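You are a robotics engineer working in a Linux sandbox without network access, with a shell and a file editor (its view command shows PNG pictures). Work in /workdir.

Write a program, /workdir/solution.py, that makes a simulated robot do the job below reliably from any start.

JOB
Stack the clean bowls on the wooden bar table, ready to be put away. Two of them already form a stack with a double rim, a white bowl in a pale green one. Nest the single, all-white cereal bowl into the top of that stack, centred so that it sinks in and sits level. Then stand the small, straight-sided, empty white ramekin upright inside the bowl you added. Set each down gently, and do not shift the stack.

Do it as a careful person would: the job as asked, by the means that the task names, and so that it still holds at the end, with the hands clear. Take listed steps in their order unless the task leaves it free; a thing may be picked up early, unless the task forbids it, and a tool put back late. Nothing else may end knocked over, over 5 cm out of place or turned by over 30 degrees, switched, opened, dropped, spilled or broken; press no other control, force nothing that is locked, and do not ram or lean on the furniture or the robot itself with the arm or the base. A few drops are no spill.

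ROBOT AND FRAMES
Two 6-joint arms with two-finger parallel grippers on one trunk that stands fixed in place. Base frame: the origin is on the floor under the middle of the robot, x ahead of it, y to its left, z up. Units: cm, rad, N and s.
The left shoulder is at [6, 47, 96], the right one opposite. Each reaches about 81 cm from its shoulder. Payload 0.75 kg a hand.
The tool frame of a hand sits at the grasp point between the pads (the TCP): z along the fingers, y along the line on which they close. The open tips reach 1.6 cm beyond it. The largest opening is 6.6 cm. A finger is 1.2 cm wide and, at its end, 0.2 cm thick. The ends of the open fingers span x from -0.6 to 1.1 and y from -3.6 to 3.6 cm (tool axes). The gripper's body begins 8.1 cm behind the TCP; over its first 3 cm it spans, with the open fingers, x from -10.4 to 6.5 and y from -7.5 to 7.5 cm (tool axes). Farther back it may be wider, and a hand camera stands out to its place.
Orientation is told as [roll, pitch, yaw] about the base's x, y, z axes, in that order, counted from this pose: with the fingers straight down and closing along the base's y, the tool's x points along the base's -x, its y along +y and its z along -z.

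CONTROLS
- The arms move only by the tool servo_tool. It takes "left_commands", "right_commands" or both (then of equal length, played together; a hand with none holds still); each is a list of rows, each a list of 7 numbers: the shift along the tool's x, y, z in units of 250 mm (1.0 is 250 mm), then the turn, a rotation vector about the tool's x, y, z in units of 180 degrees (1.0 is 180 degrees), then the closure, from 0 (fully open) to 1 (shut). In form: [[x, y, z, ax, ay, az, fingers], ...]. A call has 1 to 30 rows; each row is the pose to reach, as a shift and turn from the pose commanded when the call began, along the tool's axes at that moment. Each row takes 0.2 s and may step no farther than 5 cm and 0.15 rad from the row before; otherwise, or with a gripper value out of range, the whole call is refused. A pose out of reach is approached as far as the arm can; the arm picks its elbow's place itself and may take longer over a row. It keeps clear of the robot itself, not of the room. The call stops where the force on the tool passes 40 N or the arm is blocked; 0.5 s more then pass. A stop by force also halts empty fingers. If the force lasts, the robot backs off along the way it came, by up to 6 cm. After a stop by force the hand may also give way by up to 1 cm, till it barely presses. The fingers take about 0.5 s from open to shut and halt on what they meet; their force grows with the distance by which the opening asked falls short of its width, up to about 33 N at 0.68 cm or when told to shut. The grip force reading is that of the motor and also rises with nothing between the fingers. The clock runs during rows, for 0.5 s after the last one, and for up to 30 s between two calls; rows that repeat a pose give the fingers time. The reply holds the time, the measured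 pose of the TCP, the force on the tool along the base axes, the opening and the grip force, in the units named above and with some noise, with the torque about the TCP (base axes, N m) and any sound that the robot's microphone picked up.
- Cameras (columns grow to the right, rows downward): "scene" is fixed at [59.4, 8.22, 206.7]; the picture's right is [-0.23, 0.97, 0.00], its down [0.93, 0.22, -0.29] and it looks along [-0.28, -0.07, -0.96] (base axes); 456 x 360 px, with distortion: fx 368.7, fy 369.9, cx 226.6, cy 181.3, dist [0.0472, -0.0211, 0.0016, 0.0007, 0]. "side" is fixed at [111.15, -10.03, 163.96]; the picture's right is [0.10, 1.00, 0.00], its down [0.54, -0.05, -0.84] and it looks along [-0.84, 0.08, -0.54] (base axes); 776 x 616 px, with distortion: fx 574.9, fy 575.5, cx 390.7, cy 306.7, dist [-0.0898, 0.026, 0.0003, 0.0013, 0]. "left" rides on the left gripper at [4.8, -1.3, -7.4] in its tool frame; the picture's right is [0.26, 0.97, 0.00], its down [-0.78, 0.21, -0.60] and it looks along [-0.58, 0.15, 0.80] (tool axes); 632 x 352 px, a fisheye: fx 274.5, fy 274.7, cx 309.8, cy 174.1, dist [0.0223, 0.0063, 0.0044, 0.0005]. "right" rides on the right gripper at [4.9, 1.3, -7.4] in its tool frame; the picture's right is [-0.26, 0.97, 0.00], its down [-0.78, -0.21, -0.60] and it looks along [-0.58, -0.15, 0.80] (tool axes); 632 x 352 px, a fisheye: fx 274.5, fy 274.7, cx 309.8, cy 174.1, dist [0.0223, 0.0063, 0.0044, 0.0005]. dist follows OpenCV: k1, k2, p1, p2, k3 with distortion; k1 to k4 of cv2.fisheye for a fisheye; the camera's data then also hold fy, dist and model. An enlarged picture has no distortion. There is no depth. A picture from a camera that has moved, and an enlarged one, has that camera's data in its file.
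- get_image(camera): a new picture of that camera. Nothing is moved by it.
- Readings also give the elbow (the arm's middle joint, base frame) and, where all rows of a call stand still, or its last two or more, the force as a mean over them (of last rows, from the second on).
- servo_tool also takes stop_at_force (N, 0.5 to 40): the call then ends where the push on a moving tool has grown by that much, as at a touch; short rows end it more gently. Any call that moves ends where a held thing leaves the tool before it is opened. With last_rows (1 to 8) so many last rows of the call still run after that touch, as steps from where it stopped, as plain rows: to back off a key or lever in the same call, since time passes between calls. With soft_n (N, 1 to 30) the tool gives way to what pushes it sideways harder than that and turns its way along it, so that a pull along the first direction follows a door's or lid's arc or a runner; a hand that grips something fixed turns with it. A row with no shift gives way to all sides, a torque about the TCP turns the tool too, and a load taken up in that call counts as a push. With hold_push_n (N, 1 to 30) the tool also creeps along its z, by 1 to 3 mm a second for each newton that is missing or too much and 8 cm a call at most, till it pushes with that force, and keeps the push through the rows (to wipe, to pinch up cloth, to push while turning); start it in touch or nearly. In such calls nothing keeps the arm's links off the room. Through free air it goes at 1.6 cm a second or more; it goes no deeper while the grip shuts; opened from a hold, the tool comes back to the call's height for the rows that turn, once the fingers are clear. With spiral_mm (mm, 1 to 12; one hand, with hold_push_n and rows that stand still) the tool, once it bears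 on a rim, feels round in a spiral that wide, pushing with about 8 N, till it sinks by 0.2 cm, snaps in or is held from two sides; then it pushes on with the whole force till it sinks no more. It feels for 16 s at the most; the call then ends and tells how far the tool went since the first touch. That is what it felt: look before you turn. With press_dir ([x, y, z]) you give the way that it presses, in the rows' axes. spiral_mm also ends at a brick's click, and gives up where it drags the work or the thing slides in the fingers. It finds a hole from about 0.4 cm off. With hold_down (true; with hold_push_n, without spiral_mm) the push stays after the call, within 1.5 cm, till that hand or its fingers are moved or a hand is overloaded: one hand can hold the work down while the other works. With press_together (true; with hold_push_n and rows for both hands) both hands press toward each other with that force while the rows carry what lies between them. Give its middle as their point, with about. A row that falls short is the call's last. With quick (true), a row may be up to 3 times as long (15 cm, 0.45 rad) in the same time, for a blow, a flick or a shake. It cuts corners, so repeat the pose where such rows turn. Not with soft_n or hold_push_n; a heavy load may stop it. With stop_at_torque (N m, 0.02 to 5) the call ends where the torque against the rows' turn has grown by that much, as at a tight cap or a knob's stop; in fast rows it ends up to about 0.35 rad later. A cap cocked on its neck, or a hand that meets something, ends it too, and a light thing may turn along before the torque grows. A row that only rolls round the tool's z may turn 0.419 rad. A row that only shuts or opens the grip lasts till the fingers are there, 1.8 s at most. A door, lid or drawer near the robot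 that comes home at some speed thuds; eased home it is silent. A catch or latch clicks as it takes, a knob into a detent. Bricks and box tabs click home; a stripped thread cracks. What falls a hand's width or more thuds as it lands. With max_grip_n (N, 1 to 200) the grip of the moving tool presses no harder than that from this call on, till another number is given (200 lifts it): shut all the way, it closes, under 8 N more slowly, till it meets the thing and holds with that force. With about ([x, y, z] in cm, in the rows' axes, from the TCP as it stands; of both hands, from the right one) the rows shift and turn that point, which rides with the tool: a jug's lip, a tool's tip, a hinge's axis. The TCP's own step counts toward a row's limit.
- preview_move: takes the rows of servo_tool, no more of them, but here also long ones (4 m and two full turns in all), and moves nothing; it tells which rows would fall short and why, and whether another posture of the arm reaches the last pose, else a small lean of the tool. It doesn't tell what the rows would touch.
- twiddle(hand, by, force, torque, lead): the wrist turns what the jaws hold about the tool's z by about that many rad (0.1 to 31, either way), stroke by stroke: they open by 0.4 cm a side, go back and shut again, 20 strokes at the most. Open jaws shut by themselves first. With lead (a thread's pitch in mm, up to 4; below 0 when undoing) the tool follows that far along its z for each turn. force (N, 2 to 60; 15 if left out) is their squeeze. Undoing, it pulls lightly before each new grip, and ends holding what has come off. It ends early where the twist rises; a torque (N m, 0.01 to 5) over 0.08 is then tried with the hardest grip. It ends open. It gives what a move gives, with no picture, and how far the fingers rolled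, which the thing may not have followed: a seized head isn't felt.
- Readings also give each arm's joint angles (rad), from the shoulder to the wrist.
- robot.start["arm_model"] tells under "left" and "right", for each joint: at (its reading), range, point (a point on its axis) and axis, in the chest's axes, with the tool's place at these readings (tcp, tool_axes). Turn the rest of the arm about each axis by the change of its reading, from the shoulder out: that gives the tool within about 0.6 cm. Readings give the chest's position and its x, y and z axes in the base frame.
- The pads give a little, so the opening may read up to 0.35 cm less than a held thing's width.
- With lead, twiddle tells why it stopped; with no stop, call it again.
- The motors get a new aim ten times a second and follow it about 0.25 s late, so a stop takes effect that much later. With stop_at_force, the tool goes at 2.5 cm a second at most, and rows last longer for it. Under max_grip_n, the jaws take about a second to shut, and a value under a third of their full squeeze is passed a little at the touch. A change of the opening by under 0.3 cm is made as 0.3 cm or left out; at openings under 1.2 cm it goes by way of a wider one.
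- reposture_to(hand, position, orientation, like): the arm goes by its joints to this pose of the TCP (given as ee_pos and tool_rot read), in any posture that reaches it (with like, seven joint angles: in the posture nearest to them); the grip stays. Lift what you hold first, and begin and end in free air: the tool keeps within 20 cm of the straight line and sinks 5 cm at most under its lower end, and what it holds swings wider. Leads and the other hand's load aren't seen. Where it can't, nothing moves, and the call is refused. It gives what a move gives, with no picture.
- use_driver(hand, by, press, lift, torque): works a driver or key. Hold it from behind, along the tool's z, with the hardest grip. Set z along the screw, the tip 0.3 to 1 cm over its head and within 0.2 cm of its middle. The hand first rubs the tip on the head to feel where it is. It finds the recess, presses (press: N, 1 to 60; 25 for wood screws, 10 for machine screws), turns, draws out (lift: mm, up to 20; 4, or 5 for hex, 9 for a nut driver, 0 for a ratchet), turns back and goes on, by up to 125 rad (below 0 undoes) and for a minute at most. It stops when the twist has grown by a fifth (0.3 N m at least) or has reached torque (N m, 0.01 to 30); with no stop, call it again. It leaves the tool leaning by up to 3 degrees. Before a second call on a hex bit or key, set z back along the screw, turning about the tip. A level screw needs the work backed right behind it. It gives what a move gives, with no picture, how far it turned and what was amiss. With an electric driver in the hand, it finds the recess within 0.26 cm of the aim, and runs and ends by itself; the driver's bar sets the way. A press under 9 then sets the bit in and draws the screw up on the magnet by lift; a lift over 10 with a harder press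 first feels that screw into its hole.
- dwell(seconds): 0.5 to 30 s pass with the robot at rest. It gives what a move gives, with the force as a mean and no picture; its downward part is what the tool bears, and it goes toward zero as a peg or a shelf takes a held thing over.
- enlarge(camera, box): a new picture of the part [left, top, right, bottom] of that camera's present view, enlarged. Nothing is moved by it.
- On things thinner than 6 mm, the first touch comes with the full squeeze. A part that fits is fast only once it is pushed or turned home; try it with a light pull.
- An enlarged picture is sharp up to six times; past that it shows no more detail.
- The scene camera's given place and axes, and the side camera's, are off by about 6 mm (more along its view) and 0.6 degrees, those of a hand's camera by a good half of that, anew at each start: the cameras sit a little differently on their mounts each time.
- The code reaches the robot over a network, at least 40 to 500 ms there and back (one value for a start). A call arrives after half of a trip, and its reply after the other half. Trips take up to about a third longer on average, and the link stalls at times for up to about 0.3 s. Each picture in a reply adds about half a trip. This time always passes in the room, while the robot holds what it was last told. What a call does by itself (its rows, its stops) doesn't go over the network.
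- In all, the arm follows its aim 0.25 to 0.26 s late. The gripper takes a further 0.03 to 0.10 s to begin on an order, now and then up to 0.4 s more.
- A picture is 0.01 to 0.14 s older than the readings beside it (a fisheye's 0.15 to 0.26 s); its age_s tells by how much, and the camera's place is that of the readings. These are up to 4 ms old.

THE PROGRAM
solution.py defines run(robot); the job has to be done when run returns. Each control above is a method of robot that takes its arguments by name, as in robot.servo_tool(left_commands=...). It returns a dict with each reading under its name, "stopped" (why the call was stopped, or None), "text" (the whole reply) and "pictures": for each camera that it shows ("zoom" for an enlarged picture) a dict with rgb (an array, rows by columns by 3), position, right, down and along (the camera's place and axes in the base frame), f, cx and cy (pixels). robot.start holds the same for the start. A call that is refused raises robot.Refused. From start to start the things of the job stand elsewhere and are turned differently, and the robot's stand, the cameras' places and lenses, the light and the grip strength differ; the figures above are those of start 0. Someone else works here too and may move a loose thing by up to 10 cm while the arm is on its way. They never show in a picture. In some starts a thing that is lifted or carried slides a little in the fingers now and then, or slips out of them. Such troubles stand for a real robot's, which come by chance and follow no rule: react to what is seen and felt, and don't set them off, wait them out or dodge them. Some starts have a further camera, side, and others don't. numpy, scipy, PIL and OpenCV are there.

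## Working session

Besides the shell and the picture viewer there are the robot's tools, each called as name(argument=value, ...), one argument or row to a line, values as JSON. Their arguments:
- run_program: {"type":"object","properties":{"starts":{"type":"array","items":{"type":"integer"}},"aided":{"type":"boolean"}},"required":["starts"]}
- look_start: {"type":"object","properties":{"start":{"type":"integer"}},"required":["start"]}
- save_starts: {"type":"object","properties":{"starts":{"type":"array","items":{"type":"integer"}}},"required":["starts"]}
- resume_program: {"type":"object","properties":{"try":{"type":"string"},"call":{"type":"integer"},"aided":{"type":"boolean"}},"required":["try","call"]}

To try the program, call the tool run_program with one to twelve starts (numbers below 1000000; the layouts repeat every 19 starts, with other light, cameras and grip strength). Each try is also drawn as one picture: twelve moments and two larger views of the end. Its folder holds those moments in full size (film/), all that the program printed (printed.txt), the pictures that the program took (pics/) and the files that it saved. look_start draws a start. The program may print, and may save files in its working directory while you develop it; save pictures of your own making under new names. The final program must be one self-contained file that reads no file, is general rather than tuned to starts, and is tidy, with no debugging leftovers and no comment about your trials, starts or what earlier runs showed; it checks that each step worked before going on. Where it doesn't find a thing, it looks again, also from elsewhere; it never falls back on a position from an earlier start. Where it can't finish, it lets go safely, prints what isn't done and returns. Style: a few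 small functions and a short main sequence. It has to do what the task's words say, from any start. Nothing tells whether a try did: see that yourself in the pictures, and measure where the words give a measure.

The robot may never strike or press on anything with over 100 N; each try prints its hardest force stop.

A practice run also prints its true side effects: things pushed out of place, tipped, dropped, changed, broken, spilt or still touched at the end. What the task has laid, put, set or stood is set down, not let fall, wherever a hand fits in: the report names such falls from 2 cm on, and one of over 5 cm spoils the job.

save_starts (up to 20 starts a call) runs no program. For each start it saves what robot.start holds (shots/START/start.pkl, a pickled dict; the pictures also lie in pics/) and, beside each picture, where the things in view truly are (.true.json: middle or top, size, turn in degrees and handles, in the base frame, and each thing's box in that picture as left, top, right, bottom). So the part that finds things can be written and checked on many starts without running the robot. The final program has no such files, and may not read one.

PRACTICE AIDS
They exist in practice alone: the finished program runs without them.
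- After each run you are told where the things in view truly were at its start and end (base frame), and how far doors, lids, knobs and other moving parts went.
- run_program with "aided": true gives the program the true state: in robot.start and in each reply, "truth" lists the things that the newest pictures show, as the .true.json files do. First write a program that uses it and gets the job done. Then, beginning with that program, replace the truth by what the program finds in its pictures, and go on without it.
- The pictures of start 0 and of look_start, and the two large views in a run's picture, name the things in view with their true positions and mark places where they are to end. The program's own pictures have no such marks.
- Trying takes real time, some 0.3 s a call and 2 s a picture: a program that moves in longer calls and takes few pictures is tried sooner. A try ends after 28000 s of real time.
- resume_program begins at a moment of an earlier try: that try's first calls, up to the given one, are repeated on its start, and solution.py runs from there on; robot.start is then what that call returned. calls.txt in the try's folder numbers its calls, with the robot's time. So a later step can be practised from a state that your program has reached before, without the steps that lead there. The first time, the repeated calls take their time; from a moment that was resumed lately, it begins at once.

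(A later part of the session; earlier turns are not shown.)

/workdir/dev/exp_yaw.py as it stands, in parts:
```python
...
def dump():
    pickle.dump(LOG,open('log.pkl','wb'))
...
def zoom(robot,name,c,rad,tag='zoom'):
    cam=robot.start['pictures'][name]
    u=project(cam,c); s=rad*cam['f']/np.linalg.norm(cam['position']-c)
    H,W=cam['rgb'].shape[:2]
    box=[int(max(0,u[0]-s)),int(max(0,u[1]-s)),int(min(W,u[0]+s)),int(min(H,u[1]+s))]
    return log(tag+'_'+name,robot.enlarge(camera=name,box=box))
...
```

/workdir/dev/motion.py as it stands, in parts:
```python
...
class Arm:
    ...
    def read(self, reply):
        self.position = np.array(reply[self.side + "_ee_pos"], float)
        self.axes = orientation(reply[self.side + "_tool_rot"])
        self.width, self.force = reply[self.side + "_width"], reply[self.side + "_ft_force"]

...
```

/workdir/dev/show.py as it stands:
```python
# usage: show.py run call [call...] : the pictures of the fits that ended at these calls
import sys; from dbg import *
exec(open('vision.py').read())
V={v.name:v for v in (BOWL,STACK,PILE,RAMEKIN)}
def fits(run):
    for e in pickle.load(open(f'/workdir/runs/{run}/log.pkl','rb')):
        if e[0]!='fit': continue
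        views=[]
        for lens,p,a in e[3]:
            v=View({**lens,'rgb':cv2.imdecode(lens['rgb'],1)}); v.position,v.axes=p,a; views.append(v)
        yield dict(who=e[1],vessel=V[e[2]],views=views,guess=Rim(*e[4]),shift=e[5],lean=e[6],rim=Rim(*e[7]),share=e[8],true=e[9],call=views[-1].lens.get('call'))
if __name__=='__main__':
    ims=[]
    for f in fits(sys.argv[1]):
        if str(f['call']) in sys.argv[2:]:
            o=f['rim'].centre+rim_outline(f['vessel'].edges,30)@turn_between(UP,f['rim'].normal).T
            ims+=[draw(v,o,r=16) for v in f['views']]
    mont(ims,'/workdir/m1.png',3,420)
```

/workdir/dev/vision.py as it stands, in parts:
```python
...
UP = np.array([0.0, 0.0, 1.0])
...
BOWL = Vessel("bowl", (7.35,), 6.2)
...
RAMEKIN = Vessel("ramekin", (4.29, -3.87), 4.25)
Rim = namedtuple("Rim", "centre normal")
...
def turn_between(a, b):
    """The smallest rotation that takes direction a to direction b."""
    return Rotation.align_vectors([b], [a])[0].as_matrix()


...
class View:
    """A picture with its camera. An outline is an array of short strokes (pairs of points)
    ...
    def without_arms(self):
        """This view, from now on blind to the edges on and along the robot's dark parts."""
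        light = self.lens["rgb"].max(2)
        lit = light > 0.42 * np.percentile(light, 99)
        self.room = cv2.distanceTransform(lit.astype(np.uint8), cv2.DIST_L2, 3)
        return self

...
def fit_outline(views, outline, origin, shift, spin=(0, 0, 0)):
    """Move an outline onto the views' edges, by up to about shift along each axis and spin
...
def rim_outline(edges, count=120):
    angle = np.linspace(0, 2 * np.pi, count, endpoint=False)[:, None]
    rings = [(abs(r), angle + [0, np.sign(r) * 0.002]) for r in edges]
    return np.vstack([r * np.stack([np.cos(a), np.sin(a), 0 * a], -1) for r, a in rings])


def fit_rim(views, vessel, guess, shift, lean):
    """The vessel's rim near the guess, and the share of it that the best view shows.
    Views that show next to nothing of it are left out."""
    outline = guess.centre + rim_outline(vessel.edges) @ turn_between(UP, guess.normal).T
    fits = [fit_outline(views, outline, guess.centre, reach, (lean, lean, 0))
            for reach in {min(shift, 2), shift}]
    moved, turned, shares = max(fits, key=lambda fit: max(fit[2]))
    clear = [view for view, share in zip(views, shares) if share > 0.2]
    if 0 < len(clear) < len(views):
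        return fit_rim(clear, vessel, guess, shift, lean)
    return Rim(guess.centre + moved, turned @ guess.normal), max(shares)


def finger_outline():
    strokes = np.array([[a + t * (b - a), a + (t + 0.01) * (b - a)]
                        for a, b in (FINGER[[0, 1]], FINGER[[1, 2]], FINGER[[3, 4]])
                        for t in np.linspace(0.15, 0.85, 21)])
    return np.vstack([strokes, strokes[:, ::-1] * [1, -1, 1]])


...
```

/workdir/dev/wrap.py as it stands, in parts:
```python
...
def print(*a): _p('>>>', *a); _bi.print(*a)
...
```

```bash
cd /workdir/runs; ls 031_start214 031_start214/film; ls 031_start214/pics | tail -12; head -5 031_start214/calls.txt | cut -c1-250; grep -h -i "hardest\|force" 031_start21*/printed.txt | head; wc -l 031_start214/calls.txt
```

```text
031_start214:
calls.txt
film
film.png
pics
printed.txt
solution.py

031_start214/film:
00_0s.png
01_17s.png
02_54s.png
03_90s.png
04_131s.png
05_180s.png
06_253s.png
07_348s.png
08_480s.png
09_564s.png
10_663s.png
11_744s.png
513_zoom.json
513_zoom.png
514_zoom.json
514_zoom.png
515_zoom.json
515_zoom.png
529_zoom.json
529_zoom.png
530_zoom.json
530_zoom.png
532_zoom.json
532_zoom.png
1 0.3 s get_image
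2 1.4 s enlarge
3 2.6 s get_image
4 3.8 s enlarge
5 4.8 s get_image
484 031_start214/calls.txt
```

View /workdir/runs/031_start214/film.png

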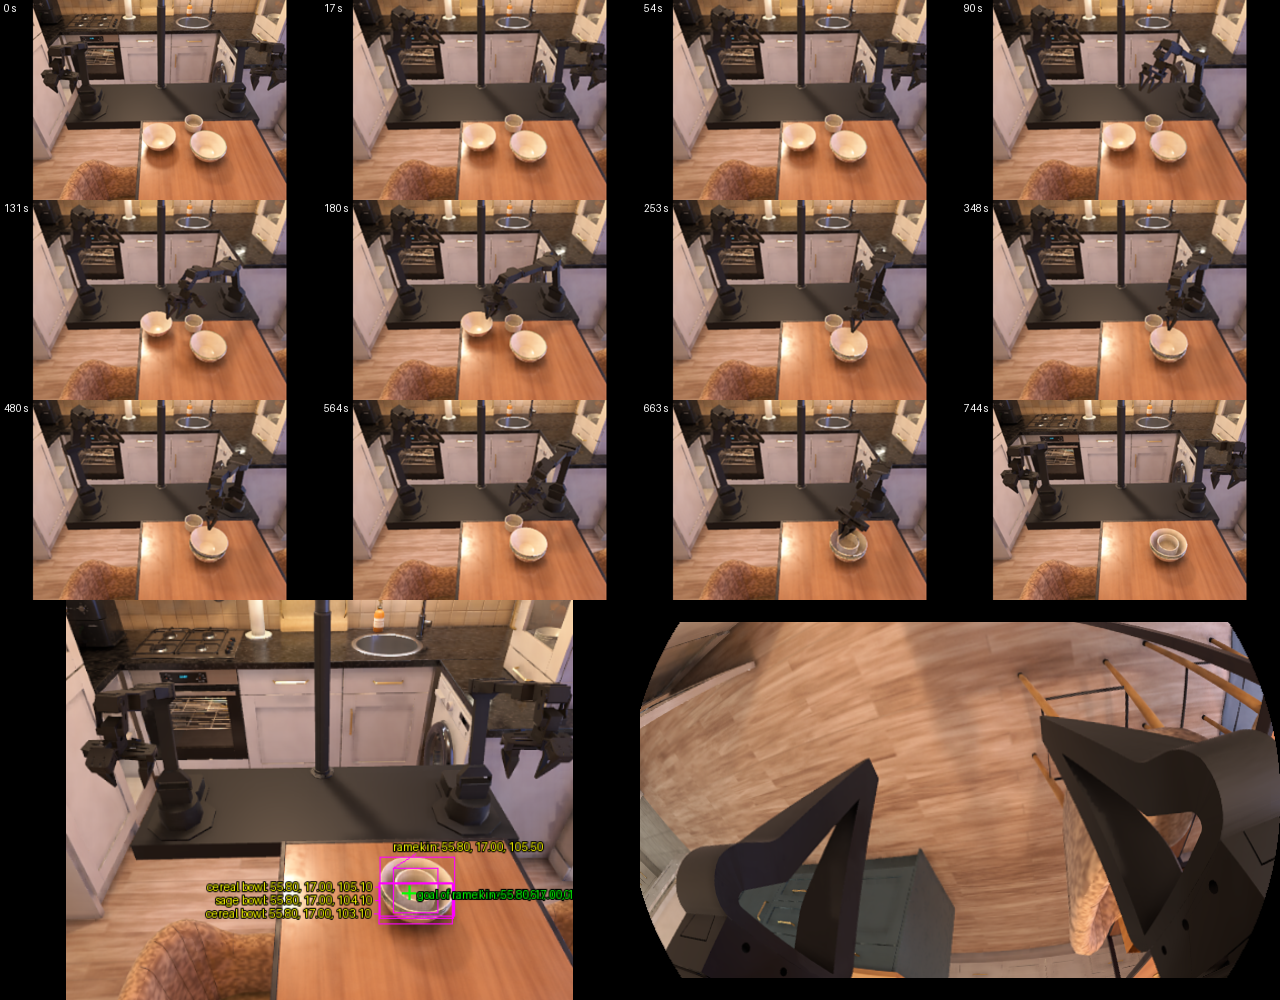

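```bash
cd /workdir/runs/031_start214; ls pics | grep png | head -50 | tr '\n' ' '; echo; sed -n 1,125p calls.txt | awk '{printf "%s:%s:%s ", $1,$2,substr($4,1,3)}'; python3 - <<'E'
import glob,json
for f in sorted(glob.glob('pics/*left.json'))[:14]:
    j=json.load(open(f)); print(f,[round(x,1) for x in j['position']], {k:v for k,v in j.items() if k in('time','age_s')})
E
```

```text
000_left.png 000_right.png 000_scene.png 000_side.png 001_scene.png 002_zoom.png 003_scene.png 004_zoom.png 005_scene.png 006_zoom.png 009_scene.png 010_zoom.png 011_side.png 012_zoom.png 013_right.png 015_zoom.png 018_left.png 040_zoom.png 041_zoom.png 042_zoom.png 043_zoom.png 044_zoom.png 045_zoom.png 046_scene.png 047_zoom.png 050_left.png 072_zoom.png 073_zoom.png 074_zoom.png 075_zoom.png 076_zoom.png 077_zoom.png 078_scene.png 079_zoom.png 082_left.png 084_left.png 104_zoom.png 105_zoom.png 106_zoom.png 107_zoom.png 109_zoom.png 110_zoom.png 111_scene.png 112_zoom.png 114_left.png 117_left.png 119_left.png 129_left.png 143_zoom.png 144_zoom.png 
1:0.3:get 2:1.4:enl 3:2.6:get 4:3.8:enl 5:4.8:get 6:5.9:enl 7:11.5:ser 8:12.0:get 9:13.4:enl 10:14.6:get 11:16.2:enl 12:17.4:get 13:19.1:enl 14:24.3:ser 15:24.8:get 16:27.4:ser 17:28.9:ser 18:30.5:ser 19:32.2:ser 20:33.8:ser 21:35.5:ser 22:37.2:ser 23:38.7:ser 24:39.9:ser 25:41.7:ser 26:43.3:ser 27:44.9:ser 28:47.0:ser 29:49.1:ser 30:50.4:ser 31:54.3:ser 32:54.7:enl 33:55.4:enl 34:56.2:enl 35:57.6:enl 36:58.3:enl 37:59.0:enl 38:61.1:get 39:62.4:enl 40:67.2:ser 41:67.8:get 42:70.7:ser 43:72.3:ser 44:74.1:ser 45:75.7:ser 46:77.4:ser 47:79.0:ser 48:80.5:ser 49:82.1:ser 50:83.3:ser 51:84.9:ser 52:86.5:ser 53:88.0:ser 54:90.3:ser 55:92.3:ser 56:93.5:ser 57:97.0:ser 58:97.5:enl 59:98.1:enl 60:98.8:enl 61:100.4:enl 62:101.1:enl 63:101.8:enl 64:104.0:get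 65:105.0:enl 66:109.8:ser 67:110.3:get 68:114.0:ser 69:114.5:get 70:116.9:ser 71:118.5:ser 72:120.2:ser 73:121.8:ser 74:123.4:ser 75:124.9:ser 76:126.7:ser 77:127.8:ser 78:129.4:ser 79:131.1:ser 80:132.7:ser 81:134.9:ser 82:136.9:ser 83:138.2:ser 84:142.3:ser 85:142.7:enl 86:143.5:enl 87:144.3:enl 88:145.8:enl 89:146.5:enl 90:147.3:enl 91:149.4:get 92:150.6:enl 93:155.2:ser 94:155.6:get 95:159.2:ser 96:159.7:get 97:162.3:ser 98:162.8:get 99:165.0:ser 100:166.8:ser 101:168.4:ser 102:169.9:ser 103:171.4:ser 104:173.1:ser 105:174.8:ser 106:176.3:ser 107:176.8:get 108:179.8:ser 109:181.3:ser 110:183.0:ser 111:184.7:ser 112:186.2:ser 113:187.8:ser 114:189.3:ser 115:190.9:ser 116:192.6:ser 117:194.2:ser 118:196.2:ser 119:196.7:enl 120:197.3:enl 121:198.0:enl 122:203.6:ser 123:204.1:enl 124:204.8:enl 125:205.5:enl pics/000_left.json [25.3, 45.8, 123.2] {'age_s': 0.23}
pics/018_left.json [37.4, 5.6, 124.4] {'age_s': 0.258}
pics/050_left.json [36.7, 5.7, 123.9] {'age_s': 0.242}
pics/082_left.json [36.7, 5.7, 124.0] {'age_s': 0.258}
pics/084_left.json [39.8, 2.1, 117.3] {'age_s': 0.255}
pics/114_left.json [29.6, 5.6, 123.9] {'age_s': 0.258}
pics/117_left.json [32.5, 1.6, 118.0] {'age_s': 0.261}
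pics/119_left.json [33.4, 1.0, 114.9] {'age_s': 0.245}
pics/129_left.json [33.5, 0.8, 112.7] {'age_s': 0.254}
pics/196_left.json [45.5, 17.6, 116.8] {'age_s': 0.258}
pics/204_left.json [45.6, 17.6, 115.6] {'age_s': 0.253}
pics/416_left.json [34.4, 20.8, 124.8] {'age_s': 0.258}
pics/418_left.json [36.5, 15.5, 117.0] {'age_s': 0.23}
pics/421_left.json [37.1, 13.9, 114.0] {'age_s': 0.241}
```

```bash
cd /workdir/runs/031_start214; python3 - <<'E'
import cv2,numpy as np
ims=[cv2.imread(f'pics/{n}_left.png') for n in ('018','050','082','084','114','117')]
cv2.imwrite('/workdir/m1.png',np.vstack([np.hstack(ims[i:i+2]) for i in (0,2,4)]))
E
cat pics/018_left.json
```

```text
{"position": [37.4, 5.61, 124.36], "right": [-0.7415, 0.4435, -0.5035], "down": [0.2441, 0.8773, 0.4133], "along": [0.6249, 0.1836, -0.7588], "f": 274.5, "cx": 309.8, "cy": 174.1, "fy": 274.7, "dist": [0.0223, 0.0063, 0.0044, 0.0005], "model": "fisheye", "age_s": 0.258}
```

View /workdir/m1.png

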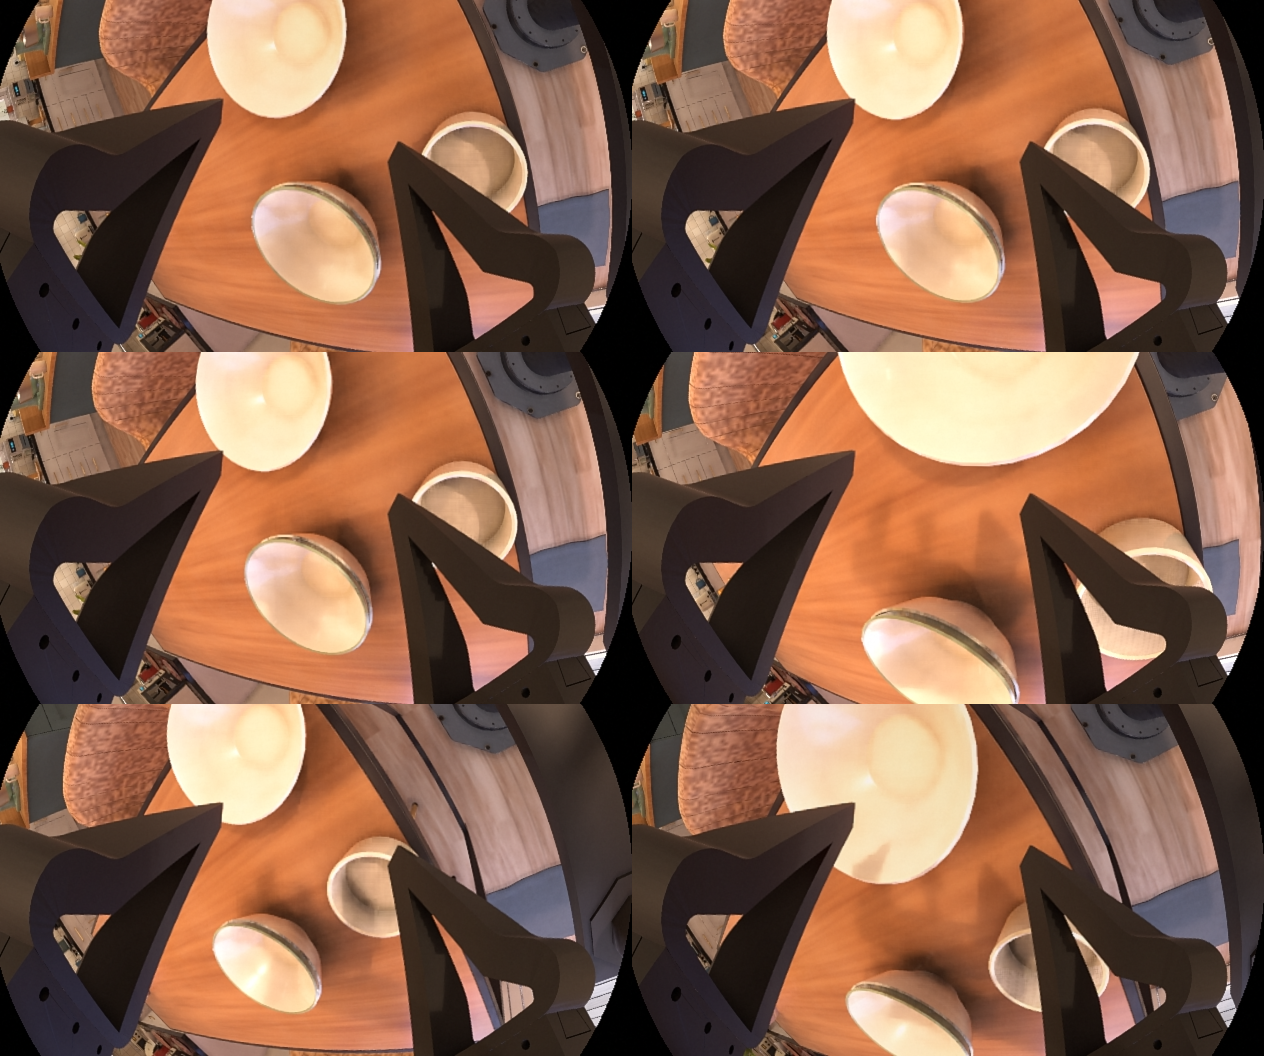

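```bash
cd /workdir/dev; cat > t214.py <<'E'
import json,sys
exec(open('vision.py').read())
d='/workdir/runs/031_start214/pics/'
def load(n):
    j=json.load(open(d+n+'.json')); j['rgb']=cv2.imread(d+n+'.png')[...,::-1].copy(); return j
np.set_printoptions(precision=2,suppress=True)
sc=View(load('004_zoom')); print(fit_rim([sc],BOWL,Rim(np.array([50,-3,106.2]),UP),2,0.02))
for n,g in (('018',[50,-3,106.2]),('050',[50,-3,106.2]),('082',[50,-3,106.2]),('114',[43,-3,106.2]),('117',[43,-3,106.2]),('119',[43,-3,106.2]),('129',[43,-3,106.2])):
    v=View(load(n+'_left')).without_arms()
    print(n,fit_rim([v],BOWL,Rim(np.array(g,float),UP),5,0.15))
E
python3 t214.py
```

```text
(Rim(centre=array([ 50.42,  -1.67, 106.13]), normal=array([-0., -0.,  1.])), np.float64(0.825))
018 (Rim(centre=array([ 54.63,  -2.57, 101.66]), normal=array([-0.02,  0.21,  0.98])), np.float64(0.5333333333333333))
050 (Rim(centre=array([ 50.24,  -2.52, 105.96]), normal=array([-0.  , -0.02,  1.  ])), np.float64(0.5166666666666667))
082 (Rim(centre=array([ 50.3 ,  -2.51, 105.88]), normal=array([-0.01, -0.02,  1.  ])), np.float64(0.5166666666666667))
114 (Rim(centre=array([ 42.18,  -3.5 , 105.98]), normal=array([-0.01, -0.02,  1.  ])), np.float64(0.425))
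117 (Rim(centre=array([ 42.17,  -3.64, 106.  ]), normal=array([-0.01, -0.02,  1.  ])), np.float64(0.5333333333333333))
119 (Rim(centre=array([ 42.15,  -3.7 , 105.98]), normal=array([-0.01, -0.01,  1.  ])), np.float64(0.5083333333333333))
129 (Rim(centre=array([ 42.13,  -3.75, 105.99]), normal=array([-0.01, -0.01,  1.  ])), np.float64(0.48333333333333334))
```

```bash
cd /workdir/dev; cat ev2.py | head -40; nproc; cat > ev3.py <<'E'
# pick fits: compare ways to choose among near and wide fits
import sys,glob; from show import *
from multiprocessing import Pool
def work(run):
    out=[]
    try: F=[f for f in fits(run) if f['shift']>2 and f['true'] is not None]
    except Exception as e: return out
    seen=0
    for f in F:
        if f['who'] not in('pick','take','carry','skirt','centre'): continue
        if f['who']=='pick':
            seen+=1
            if seen>8: continue
        views=[v.without_arms() for v in f['views']]; g=f['guess']; ves=f['vessel']
        o=g.centre+rim_outline(ves.edges)@turn_between(UP,g.normal).T
        res=[]
        for reach in (2,f['shift']):
            m,t,s=fit_outline(views,o,g.centre,reach,(f['lean'],f['lean'],0))
            n=t@g.normal; mid=g.centre+m-n*(2.12 if ves is RAMEKIN else 3.1)
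            res.append((max(s),np.linalg.norm(m),mid-f['true']['centre']))
        out.append((run,f['who'],ves.name,f['call'],res))
    return out
if __name__=='__main__':
    runs=[d.split('/')[-1] for d in sorted(glob.glob('/workdir/runs/0*_start*')) if 21<=int(d.split('/')[-1][:3])<=30]
    with Pool(4) as p: R=[r for o in p.map(work,runs,1) for r in o]
    pickle.dump(R,open('ev3.pkl','wb')); print(len(R))
E
OMP_NUM_THREADS=1 timeout 560 python3 ev3.py
```

```text
# refit logged fits with the present vision code; list those that differ from the truth or have a low share
import sys,glob,re; from dbg import *
exec(open('show.py').read().split("if __name__")[0])
from multiprocessing import Pool
def job(run):
    F=list(fits(run)); out=[]
    def mid(f,rim): return rim.centre-rim.normal*(2.12 if f['vessel'].name=='ramekin' else 3.1)
    bias=np.median([mid(f,f['rim'])-f['true']['centre'] for f in F if len(f['views'])>1 and f['true'] and f['share']>.5 and f['who']!='locate' and f['vessel'].name=='bowl'],0)
    for f in F:
        if f['who'] not in sys.argv[1].split(',') or not f['true']: continue
        views=[v.without_arms() for v in f["views"]]
        rim,share=fit_rim(views,f['vessel'],f['guess'],f['shift'],f['lean'])
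        b=bias*(views[0].lens['cam']!='left')
        out.append((run,f['call'],f['who'],f['vessel'].name,f['shift'],np.linalg.norm(mid(f,f['rim'])-f['true']['centre']-b),f['share'],np.linalg.norm(mid(f,rim)-f['true']['centre']-b),share))
    return out
if __name__=='__main__':
    runs=[d.split('/')[-1] for g in sys.argv[2:] for d in sorted(glob.glob(f'/workdir/runs/{g}*'))]
    with Pool(2) as p: R=sum(p.map(job,runs,1),[])
    print(len(R),'share pct',np.percentile([r[8] for r in R],[5,10,25,50]).round(2),'old',np.percentile([r[6] for r in R],[5,10,25,50]).round(2))
    for r in R:
        if r[8]<0.36 or r[7]>r[5]+0.5 or r[7]>2.2 or r[5]>2.2: print(*r[:5],'old err %.1f s%.2f new err %.1f s%.2f'%r[5:])
2
294
```

```bash
cd /workdir/dev; python3 - <<'E'
import pickle,numpy as np
np.set_printoptions(precision=1,suppress=True)
R=pickle.load(open('ev3.pkl','rb'))
for run,who,name,call,(a,b) in R:
    if np.linalg.norm(a[2]-b[2])>0.8: print(run,who,name,call,'near s%.2f m%.1f'%a[:2],a[2],'| wide s%.2f m%.1f'%b[:2],b[2])
E
```

```text
022_start40 take bowl 96 near s0.28 m3.3 [ 0.3 -1.7  1.3] | wide s0.75 m4.5 [-0.1 -1.   0.1]
023_start49 take ramekin 360 near s0.58 m1.3 [-0.4 -0.4  0.2] | wide s0.23 m4.3 [ 1.1 -3.2 -3.4]
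023_start49 take ramekin 362 near s0.58 m1.5 [-0.4 -0.4  0.2] | wide s0.22 m4.4 [ 1.8 -3.1 -3.6]
023_start49 pick ramekin 395 near s0.53 m1.1 [0.7 0.2 0.3] | wide s0.30 m8.3 [-2.5  3.1  7.5]
023_start49 pick ramekin 440 near s0.50 m1.1 [0.7 0.2 0.3] | wide s0.23 m6.0 [-2.1  1.6  5.5]
023_start49 pick ramekin 461 near s0.47 m1.1 [0.7 0.3 0.4] | wide s0.26 m6.6 [-2.4  1.9  6. ]
023_start49 pick ramekin 479 near s0.57 m1.1 [0.8 0.2 0.3] | wide s0.34 m6.9 [-2.5  1.9  6.4]
023_start49 take ramekin 519 near s0.52 m1.5 [-0.9 -1.   0.9] | wide s0.17 m5.1 [-1.9 -2.  -4. ]
023_start49 take ramekin 521 near s0.17 m2.4 [-0.3 -1.6 -0. ] | wide s0.13 m4.8 [-1.  -1.8 -4.1]
024_start49 take ramekin 170 near s0.60 m1.1 [-0.4 -0.3  0.2] | wide s0.58 m2.0 [-0.8 -0.9  0.8]
024_start49 pick ramekin 299 near s0.57 m1.3 [ 0.8  0.3 -0.2] | wide s0.28 m6.2 [-1.6  2.1  5.7]
024_start49 take ramekin 327 near s0.62 m0.3 [-0.5 -0.3  0.2] | wide s0.22 m4.7 [ 0.7 -3.6 -2.7]
024_start49 take ramekin 395 near s0.64 m0.6 [-0.8 -1.1  0.9] | wide s0.55 m1.5 [-1.4 -2.   1.8]
024_start49 pick ramekin 450 near s0.81 m1.1 [0.6 0.1 0.1] | wide s0.38 m9.4 [-3.8  2.5  8.5]
024_start49 pick ramekin 481 near s0.78 m1.1 [0.6 0.1 0.1] | wide s0.33 m8.5 [-3.2  2.8  7.8]
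024_start49 pick ramekin 510 near s0.81 m1.1 [0.6 0.2 0.1] | wide s0.29 m8.7 [-3.2  2.7  7.9]
024_start49 pick ramekin 541 near s0.58 m1.0 [0.5 0.1 0.4] | wide s0.28 m8.4 [-3.4  2.4  7.6]
024_start55 take bowl 40 near s0.05 m0.7 [-9.2 -1.5 -0.7] | wide s0.78 m6.6 [-2.9 -0.3  0.6]
024_start56 take bowl 55 near s0.05 m3.4 [-5.6  1.8 -0.1] | wide s0.57 m6.1 [-1.7 -0.2  0. ]
024_start56 take ramekin 367 near s0.47 m1.7 [ 0.8  3.1 -3.4] | wide s0.12 m2.2 [ 2.6  2.4 -3.1]
024_start56 pick ramekin 423 near s0.83 m3.1 [ 0.6  1.3 -1.6] | wide s0.36 m7.6 [-2.3  3.3  6.8]
024_start56 take ramekin 464 near s0.57 m0.6 [-2.  -0.4  0.4] | wide s0.25 m3.6 [ 1.1  0.4 -0.4]
024_start56 take ramekin 503 near s0.29 m1.3 [-1.3 -0.3 -0.3] | wide s0.11 m4.0 [-1.5 -4.2 -2.2]
024_start56 take ramekin 561 near s0.31 m1.6 [-1.6 -0.2 -0.1] | wide s0.14 m3.9 [-2.  -4.7 -1.6]
024_start56 take ramekin 563 near s0.57 m1.8 [-1.7 -0.1  0. ] | wide s0.28 m3.8 [-2.8 -3.3  2. ]
024_start60 pick bowl 14 near s0.62 m1.2 [-0.3  0.3 -0.2] | wide s0.47 m3.5 [ 2.7 -0.5 -2.8]
030_start207 pick bowl 23 near s0.21 m1.1 [ 1.7 -2.1 -0.7] | wide s0.28 m7.5 [ 3.8 -0.  -8.1]
```

```bash
cd /workdir/dev; python3 - <<'E'
v=open('vision.py').read()
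old=v[v.index('def fit_rim('):v.index('def finger_outline')]
print(old)
new=old.replace("""    \"\"\"The vessel's rim near the guess, and the share of it that the best view shows.
    Views that show next to nothing of it are left out.\"\"\"""","""    \"\"\"The vessel's rim near the guess, and the share of it that the best view shows.
    Of two like fits the nearer counts; views that show next to nothing are left out.\"\"\"""").replace(
"""    moved, turned, shares = max(fits, key=lambda fit: max(fit[2]))
""","""    moved, turned, shares = max(fits, key=lambda fit: max(fit[2]) - np.linalg.norm(fit[0]) / 50)
""")
open('vision.py','w').write(v.replace(old,new))
E
python3 t214.py; cd /workdir/runs; python3 - <<'E'
import cv2,glob,numpy as np
ims=[]
for s in range(210,220):
    z=sorted(glob.glob(f'031_start{s}/pics/*zoom.png'))[-3:]
    col=[cv2.resize(cv2.imread(f),(190,190)) for f in z[:2]]
    e=cv2.imread(sorted(glob.glob(f'031_start{s}/film/*.png'))[-1]); col.append(cv2.resize(e,(190,150)))
    im=np.vstack(col); cv2.putText(im,str(s),(4,18),0,0.6,(0,0,255),2); ims.append(im)
cv2.imwrite('/workdir/m1.png',np.vstack([np.hstack(ims[:5]),np.hstack(ims[5:])]))
E
```

```text
def fit_rim(views, vessel, guess, shift, lean):
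    """The vessel's rim near the guess, and the share of it that the best view shows.
    Views that show next to nothing of it are left out."""
    outline = guess.centre + rim_outline(vessel.edges) @ turn_between(UP, guess.normal).T
    fits = [fit_outline(views, outline, guess.centre, reach, (lean, lean, 0))
            for reach in {min(shift, 2), shift}]
    moved, turned, shares = max(fits, key=lambda fit: max(fit[2]))
    clear = [view for view, share in zip(views, shares) if share > 0.2]
    if 0 < len(clear) < len(views):
        return fit_rim(clear, vessel, guess, shift, lean)
    return Rim(guess.centre + moved, turned @ guess.normal), max(shares)



(Rim(centre=array([ 50.42,  -1.67, 106.13]), normal=array([-0., -0.,  1.])), np.float64(0.825))
018 (Rim(centre=array([ 50.51,  -2.55, 105.69]), normal=array([ 0.  , -0.01,  1.  ])), np.float64(0.49166666666666664))
050 (Rim(centre=array([ 50.24,  -2.52, 105.96]), normal=array([-0.  , -0.02,  1.  ])), np.float64(0.5166666666666667))
082 (Rim(centre=array([ 50.3 ,  -2.51, 105.88]), normal=array([-0.01, -0.02,  1.  ])), np.float64(0.5166666666666667))
114 (Rim(centre=array([ 42.18,  -3.5 , 105.98]), normal=array([-0.01, -0.02,  1.  ])), np.float64(0.425))
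117 (Rim(centre=array([ 42.17,  -3.64, 106.  ]), normal=array([-0.01, -0.02,  1.  ])), np.float64(0.5333333333333333))
119 (Rim(centre=array([ 42.15,  -3.7 , 105.98]), normal=array([-0.01, -0.01,  1.  ])), np.float64(0.5083333333333333))
129 (Rim(centre=array([ 42.13,  -3.75, 105.99]), normal=array([-0.01, -0.01,  1.  ])), np.float64(0.48333333333333334))
```

View /workdir/m1.png

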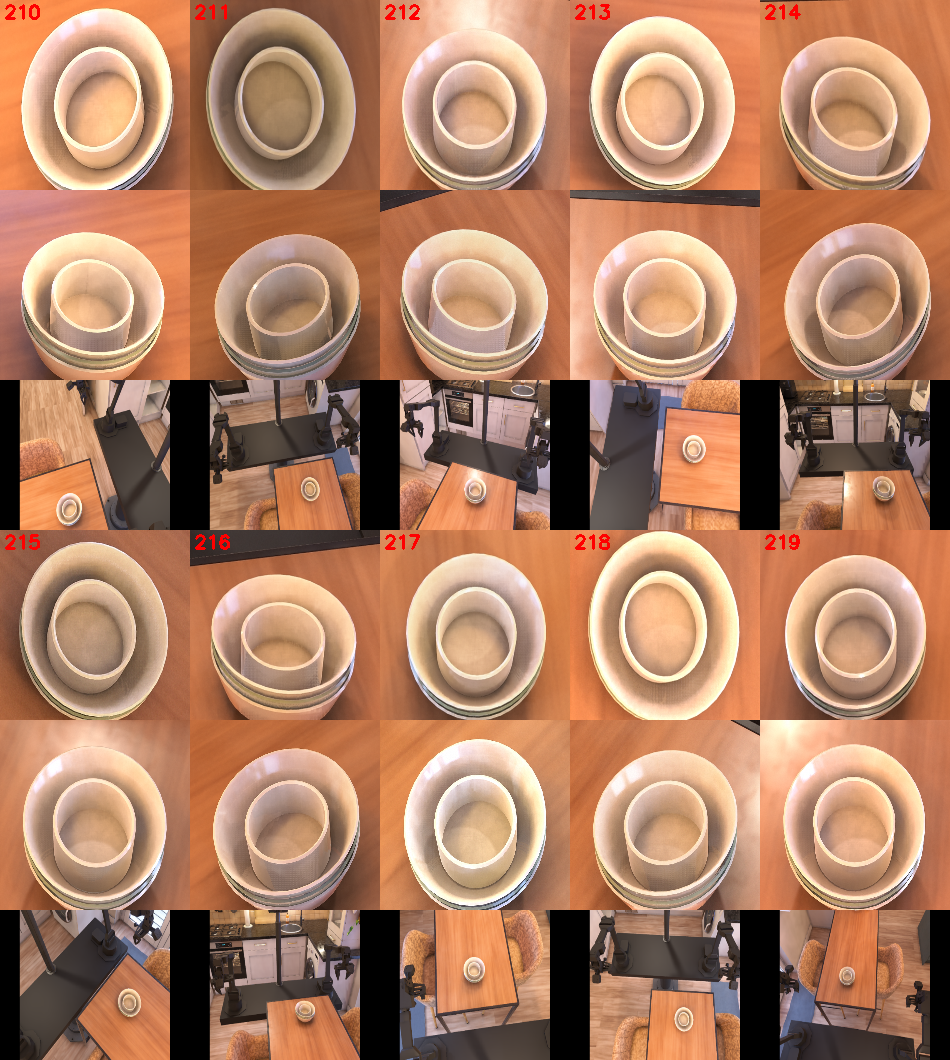

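```bash
cd /workdir/dev; cp vision.py vision_032.py; cp motion.py motion_032.py; cat vision.py motion.py > ../solution.py; cp ../solution.py solution_032.py; python3 -c "import ast;ast.parse(open('/workdir/solution.py').read())"; awk 'length>100' ../solution.py
```

```text
(no output)
```

run_program(
  starts=[220,221,222,223,224,225,226,227,228,229,230,231],
)

```text
start 220: the program ran to its end; ended at 273 s after 209 calls; force stops 0; side effects: none; picture: runs/032_start220/film.png
truly, at the start (base frame, cm): cereal bowl middle [40.0, -8.0, 103.1], turned 90.0 degrees; pantry bowl top [46.0, 12.0, 100.5], turned 90.0 degrees; ramekin middle [28.0, 13.3, 102.1], turned 80.0 degrees; sage bowl middle [46.0, 12.0, 104.0], turned 90.0 degrees; cereal bowl middle [46.0, 12.0, 103.1], turned 90.0 degrees
truly, at the end (base frame, cm): cereal bowl middle [45.8, 12.0, 105.1], turned 124.0 degrees; pantry bowl top [45.8, 12.0, 100.5], turned 88.0 degrees; ramekin middle [45.8, 12.0, 105.5], turned 92.0 degrees; sage bowl middle [45.8, 12.0, 104.1], turned 88.0 degrees; cereal bowl middle [45.8, 12.0, 103.1], turned 88.0 degrees
The bowl is nested in the stack, and the ramekin stands in it.

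start 221: the program ran to its end; ended at 271 s after 217 calls; force stops 0; side effects: none; picture: runs/032_start221/film.png
truly, at the start (base frame, cm): cereal bowl middle [31.1, -15.4, 103.1], turned 87.0 degrees; pantry bowl top [46.0, 7.0, 100.5], turned 90.0 degrees; ramekin middle [30.5, 5.4, 102.1], turned 54.0 degrees; sage bowl middle [46.0, 7.0, 104.0], turned 90.0 degrees; cereal bowl middle [46.0, 7.0, 103.1], turned 90.0 degrees
truly, at the end (base frame, cm): cereal bowl middle [45.6, 7.1, 105.1], turned 124.0 degrees; pantry bowl top [45.6, 7.1, 100.5], turned 88.0 degrees; ramekin middle [45.6, 7.2, 105.5], turned 72.0 degrees; sage bowl middle [45.6, 7.1, 104.1], turned 88.0 degrees; cereal bowl middle [45.6, 7.1, 103.1], turned 88.0 degrees
The bowl is nested in the stack, and the ramekin stands in it.

start 222: the program ran to its end; ended at 309 s after 237 calls; force stops 0; side effects: none; picture: runs/032_start222/film.png
truly, at the start (base frame, cm): cereal bowl middle [32.6, -16.3, 103.1], turned 98.0 degrees; pantry bowl top [46.0, 7.0, 100.5], turned 90.0 degrees; ramekin middle [31.6, 4.4, 102.1], turned -177.0 degrees; sage bowl middle [46.0, 7.0, 104.0], turned 90.0 degrees
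truly, at the end (base frame, cm): cereal bowl middle [45.7, 7.3, 105.2], turned 88.0 degrees; pantry bowl top [45.7, 7.2, 100.5], turned 89.0 degrees; ramekin middle [45.7, 7.2, 105.6], turned 177.0 degrees; sage bowl middle [45.7, 7.2, 104.1], turned 89.0 degrees
Looking again: the bowl is no longer where it was.
The bowl is nested in the stack, and the ramekin stands in it.

start 223: the program ran to its end; ended at 345 s after 246 calls; force stops 0; side effects: none; picture: runs/032_start223/film.png
truly, at the start (base frame, cm): cereal bowl middle [33.6, -13.9, 103.1], turned 4.0 degrees; pantry bowl top [46.0, 7.0, 100.5], turned 90.0 degrees; ramekin middle [32.5, 5.9, 102.1], turned -81.0 degrees; sage bowl middle [46.0, 7.0, 104.0], turned 90.0 degrees; cereal bowl middle [46.0, 7.0, 103.1], turned 90.0 degrees
truly, at the end (base frame, cm): cereal bowl middle [45.7, 7.0, 105.1], turned 16.0 degrees; pantry bowl top [45.7, 7.0, 100.5], turned 88.0 degrees; ramekin middle [45.7, 7.0, 105.5], turned -71.0 degrees; sage bowl middle [45.7, 7.0, 104.1], turned 88.0 degrees
Looking again: a move was stopped: stopped in row 5 (left hand): the held thing left the tool; the commanded pose is now the measured one.
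The bowl is nested in the stack, and the ramekin stands in it.

start 224: the program ran to its end; ended at 407 s after 285 calls; force stops 0; side effects: none; picture: runs/032_start224/film.png
truly, at the start (base frame, cm): cereal bowl middle [40.0, -8.0, 103.1], turned 90.0 degrees; pantry bowl top [46.0, 12.0, 100.5], turned 90.0 degrees; ramekin middle [28.5, 7.1, 102.1], turned -100.0 degrees; sage bowl middle [46.0, 12.0, 104.0], turned 90.0 degrees; cereal bowl middle [46.0, 12.0, 103.1], turned 90.0 degrees
truly, at the end (base frame, cm): cereal bowl middle [45.8, 12.1, 105.1], turned 128.0 degrees; pantry bowl top [45.8, 12.1, 100.5], turned 92.0 degrees; ramekin middle [45.8, 12.1, 105.5], turned -78.0 degrees; sage bowl middle [45.8, 12.1, 104.1], turned 92.0 degrees; cereal bowl middle [45.8, 12.1, 103.1], turned 92.0 degrees
The bowl is nested in the stack, and the ramekin stands in it.

start 225: the program ran to its end; ended at 231 s after 213 calls; force stops 0; side effects: none; picture: runs/032_start225/film.png
truly, at the start (base frame, cm): cereal bowl middle [40.0, -13.0, 103.1], turned 90.0 degrees; pantry bowl top [46.0, 7.0, 100.5], turned 90.0 degrees; ramekin middle [32.2, 2.1, 102.1], turned -94.0 degrees; sage bowl middle [46.0, 7.0, 104.0], turned 90.0 degrees
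truly, at the end (base frame, cm): cereal bowl middle [45.6, 7.1, 105.1], turned 88.0 degrees; pantry bowl top [45.6, 7.1, 100.5], turned 88.0 degrees; ramekin middle [45.6, 7.1, 105.5], turned -78.0 degrees
The bowl is nested in the stack, and the ramekin stands in it.

start 226: the program ran to its end; ended at 534 s after 414 calls; force stops 0; side effects: none; picture: runs/032_start226/film.png
truly, at the start (base frame, cm): cereal bowl middle [37.3, -8.6, 103.1], turned -84.0 degrees; pantry bowl top [51.0, 12.0, 100.5], turned 90.0 degrees; ramekin middle [34.3, 6.1, 102.1], turned -165.0 degrees; sage bowl middle [51.0, 12.0, 104.0], turned 90.0 degrees; cereal bowl middle [51.0, 12.0, 103.1], turned 90.0 degrees
truly, at the end (base frame, cm): cereal bowl middle [51.0, 12.0, 105.1], turned -97.0 degrees; pantry bowl top [51.0, 12.0, 100.5], turned 83.0 degrees; ramekin middle [51.0, 12.1, 105.5], turned -149.0 degrees; sage bowl middle [51.0, 12.0, 104.1], turned 83.0 degrees; cereal bowl middle [51.0, 12.0, 103.1], turned 83.0 degrees
The bowl is nested in the stack, and the ramekin stands in it.

start 227: the program ran to its end; ended at 409 s after 323 calls; force stops 0; side effects: none; picture: runs/032_start227/film.png
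truly, at the start (base frame, cm): cereal bowl middle [45.0, -8.0, 103.1], turned 90.0 degrees; pantry bowl top [51.0, 12.0, 100.5], turned 90.0 degrees; ramekin middle [33.5, 6.9, 102.1], turned -78.0 degrees; sage bowl middle [51.0, 12.0, 104.0], turned 90.0 degrees; cereal bowl middle [51.0, 12.0, 103.1], turned 90.0 degrees
truly, at the end (base frame, cm): cereal bowl middle [50.6, 12.2, 105.1], turned 116.0 degrees; pantry bowl top [50.6, 12.2, 100.5], turned 80.0 degrees; ramekin middle [50.6, 12.2, 105.5], turned -85.0 degrees; sage bowl middle [50.6, 12.2, 104.1], turned 80.0 degrees; cereal bowl middle [50.6, 12.2, 103.1], turned 80.0 degrees
Looking again: a move was stopped: stopped in row 5 (left hand): the held thing left the tool; the commanded pose is now the measured one.
The bowl is nested in the stack, and the ramekin stands in it.

start 228: the program ran to its end; ended at 387 s after 282 calls; force stops 0; side effects: none; picture: runs/032_start228/film.png
truly, at the start (base frame, cm): cereal bowl middle [45.0, -3.0, 103.1], turned 90.0 degrees; pantry bowl top [51.0, 17.0, 100.5], turned 90.0 degrees; ramekin middle [33.8, 18.4, 102.1], turned -4.0 degrees; sage bowl middle [51.0, 17.0, 104.0], turned 90.0 degrees; cereal bowl middle [51.0, 17.0, 103.1], turned 90.0 degrees
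truly, at the end (base frame, cm): cereal bowl middle [50.8, 17.3, 105.1], turned 92.0 degrees; pantry bowl top [50.8, 17.3, 100.5], turned 92.0 degrees; ramekin middle [50.8, 17.3, 105.5], turned 9.0 degrees; sage bowl middle [50.8, 17.3, 104.1], turned 92.0 degrees; cereal bowl middle [50.8, 17.3, 103.1], turned 92.0 degrees
Looking again: a move was stopped: stopped in row 1 (left hand): the held thing left the tool; the commanded pose is now the measured one.
The bowl is nested in the stack, and the ramekin stands in it.

start 229: the program ran to its end; ended at 327 s after 209 calls; force stops 0; side effects: none; picture: runs/032_start229/film.png
truly, at the start (base frame, cm): cereal bowl middle [50.0, -3.0, 103.1], turned 90.0 degrees; pantry bowl top [56.0, 17.0, 100.5], turned 90.0 degrees; ramekin middle [40.5, 11.0, 102.1], turned -17.0 degrees; sage bowl middle [56.0, 17.0, 104.0], turned 90.0 degrees; cereal bowl middle [56.0, 17.0, 103.1], turned 90.0 degrees
truly, at the end (base frame, cm): cereal bowl middle [55.8, 17.1, 105.2], turned 91.0 degrees; pantry bowl top [55.9, 17.1, 100.5], turned 91.0 degrees; ramekin middle [55.8, 17.1, 105.6], turned 7.0 degrees; sage bowl middle [55.9, 17.1, 104.1], turned 91.0 degrees; cereal bowl middle [55.9, 17.1, 103.1], turned 91.0 degrees
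The bowl is nested in the stack, and the ramekin stands in it.

start 230: the program ran to its end; ended at 353 s after 284 calls; force stops 0; side effects: none; picture: runs/032_start230/film.png
truly, at the start (base frame, cm): cereal bowl middle [35.8, -6.3, 103.1], turned -95.0 degrees; pantry bowl top [51.0, 17.0, 100.5], turned 90.0 degrees; ramekin middle [33.9, 11.5, 102.1], turned 63.0 degrees; sage bowl middle [51.0, 17.0, 104.0], turned 90.0 degrees; cereal bowl middle [51.0, 17.0, 103.1], turned 90.0 degrees
truly, at the end (base frame, cm): cereal bowl middle [51.0, 16.9, 105.1], turned -57.0 degrees; pantry bowl top [51.0, 16.9, 100.5], turned 87.0 degrees; ramekin middle [51.0, 17.0, 105.5], turned 78.0 degrees; sage bowl middle [51.0, 16.9, 104.1], turned 87.0 degrees; cereal bowl middle [51.0, 16.9, 103.1], turned 87.0 degrees
The bowl is nested in the stack, and the ramekin stands in it.

start 231: the program ran to its end; ended at 327 s after 234 calls; force stops 0; side effects: none; picture: runs/032_start231/film.png
truly, at the start (base frame, cm): cereal bowl middle [45.0, -8.0, 103.1], turned 90.0 degrees; pantry bowl top [51.0, 12.0, 100.5], turned 90.0 degrees; ramekin middle [35.5, 11.8, 102.1], turned -55.0 degrees; sage bowl middle [51.0, 12.0, 104.0], turned 90.0 degrees; cereal bowl middle [51.0, 12.0, 103.1], turned 90.0 degrees
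truly, at the end (base frame, cm): cereal bowl middle [50.8, 12.1, 105.1], turned 90.0 degrees; pantry bowl top [50.8, 12.1, 100.5], turned 90.0 degrees; ramekin middle [50.8, 12.1, 105.5], turned -41.0 degrees; sage bowl middle [50.8, 12.1, 104.1], turned 90.0 degrees; cereal bowl middle [50.8, 12.1, 103.1], turned 90.0 degrees
Looking again: the bowl is no longer where it was.
The bowl is nested in the stack, and the ramekin stands in it.
```

```bash
cd /workdir; cmp solution.py runs/032_start231/solution.py && cmp solution.py dev/solution_032.py && echo same; grep -n "open(\|pickle\|truth\|import " solution.py; grep -n "#" solution.py; cd runs; python3 - <<'E'
import cv2,glob,numpy as np
ims=[]
for s in range(220,232):
    z=sorted(glob.glob(f'032_start{s}/pics/*zoom.png'))[-3:]
    col=[cv2.resize(cv2.imread(f),(200,200)) for f in z[:2]]
    e=cv2.imread(sorted(glob.glob(f'032_start{s}/film/*.png'))[-1]); col.append(cv2.resize(e,(200,150)))
    im=np.vstack(col); cv2.putText(im,str(s),(4,18),0,0.6,(0,0,255),2); ims.append(im)
cv2.imwrite('/workdir/m2.png',np.vstack([np.hstack(ims[:6]),np.hstack(ims[6:])]))
E
```

```text
same
7:from collections import namedtuple
8:from contextlib import suppress
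10:import cv2
11:import numpy as np
12:from scipy.optimize import least_squares
13:from scipy.spatial.transform import Rotation
18:# edges: radii of the rim's edges, negative where the brighter side is the outer one.
26:# What each vessel goes into, how far its rim then lies above that one's, and how far above
27:# that seat the fingers may let it go.
30:SUNK = 0.4     # a vessel that lies less above its seat has sunk in
31:SINKING = 0.6  # the same, while the fingers still hold it
32:BESIDE = 15.0  # a carried vessel clears the stack at this distance from its middle
34:# The fingers pinch the wall at this radius, sloping with it and leaning along it. They reach
35:# deep for carrying; beside a nested vessel there is room for a shallow, narrow grip only.
41:OPEN = 6.6    # the fingers' widest opening
42:TIP = 1.6     # from the grasp point to the fingertips
43:HAND = 20.0   # from the wrist to the grasp point
44:REACH = 58.5  # the farthest from the shoulder that the wrist moves well
45:FAR = 72.5    # the farthest from the shoulder that a bowl can be taken
49:# From here the right hand's camera looks down on the table, clear of the left arm.
52:# Corners of an open finger's outline in the tool frame, as the hand's camera sees it.
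61:# ---------------------------------------------------------------- geometry
90:# ---------------------------------------------------------------- seeing
363:# ---------------------------------------------------------------- moving
491:# ---------------------------------------------------------------- the job
```

View /workdir/m2.png

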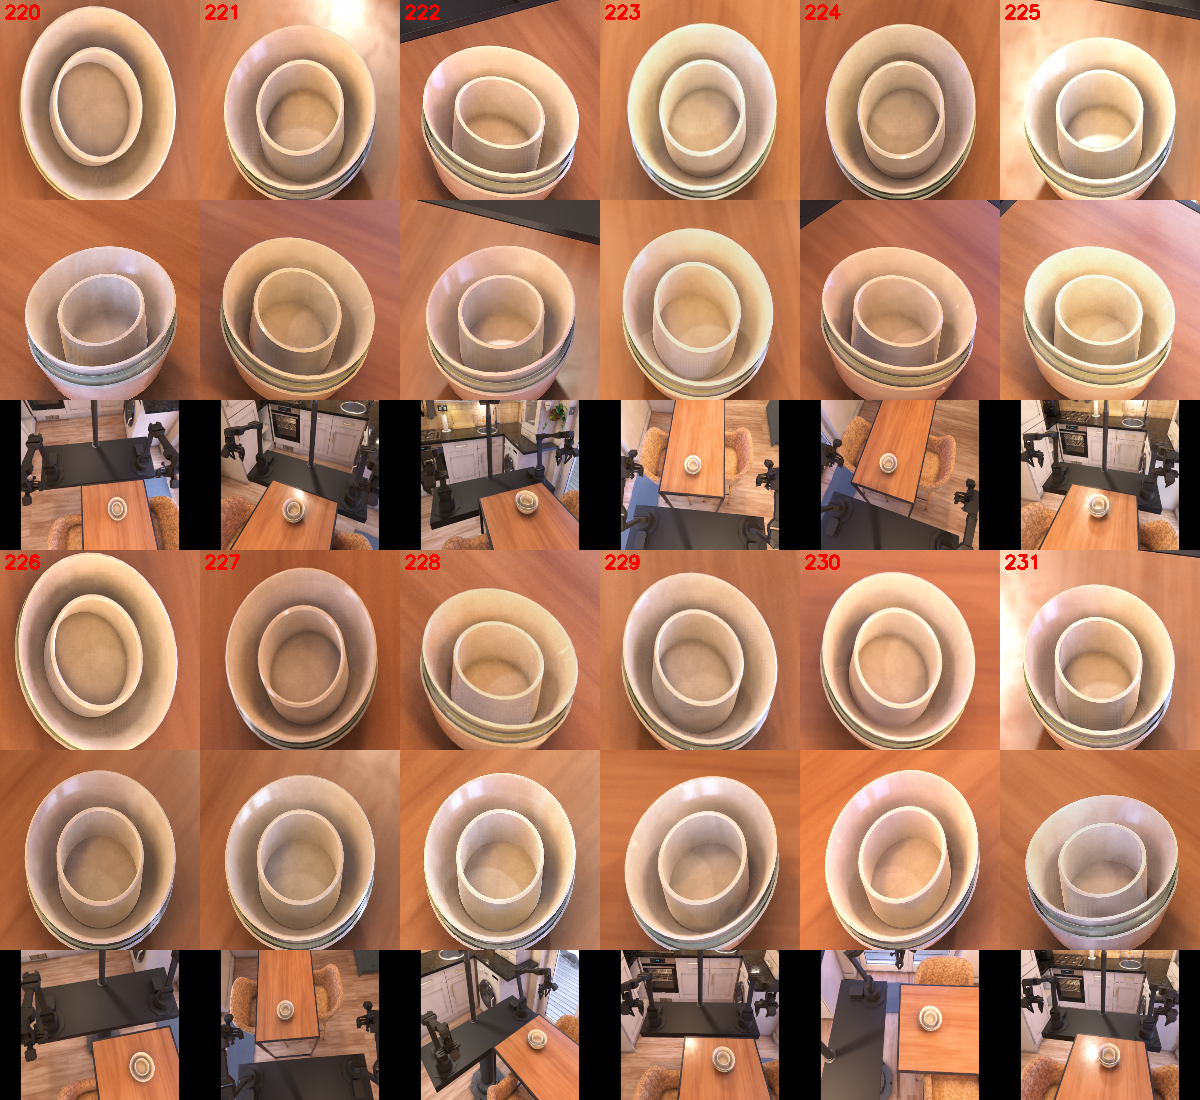

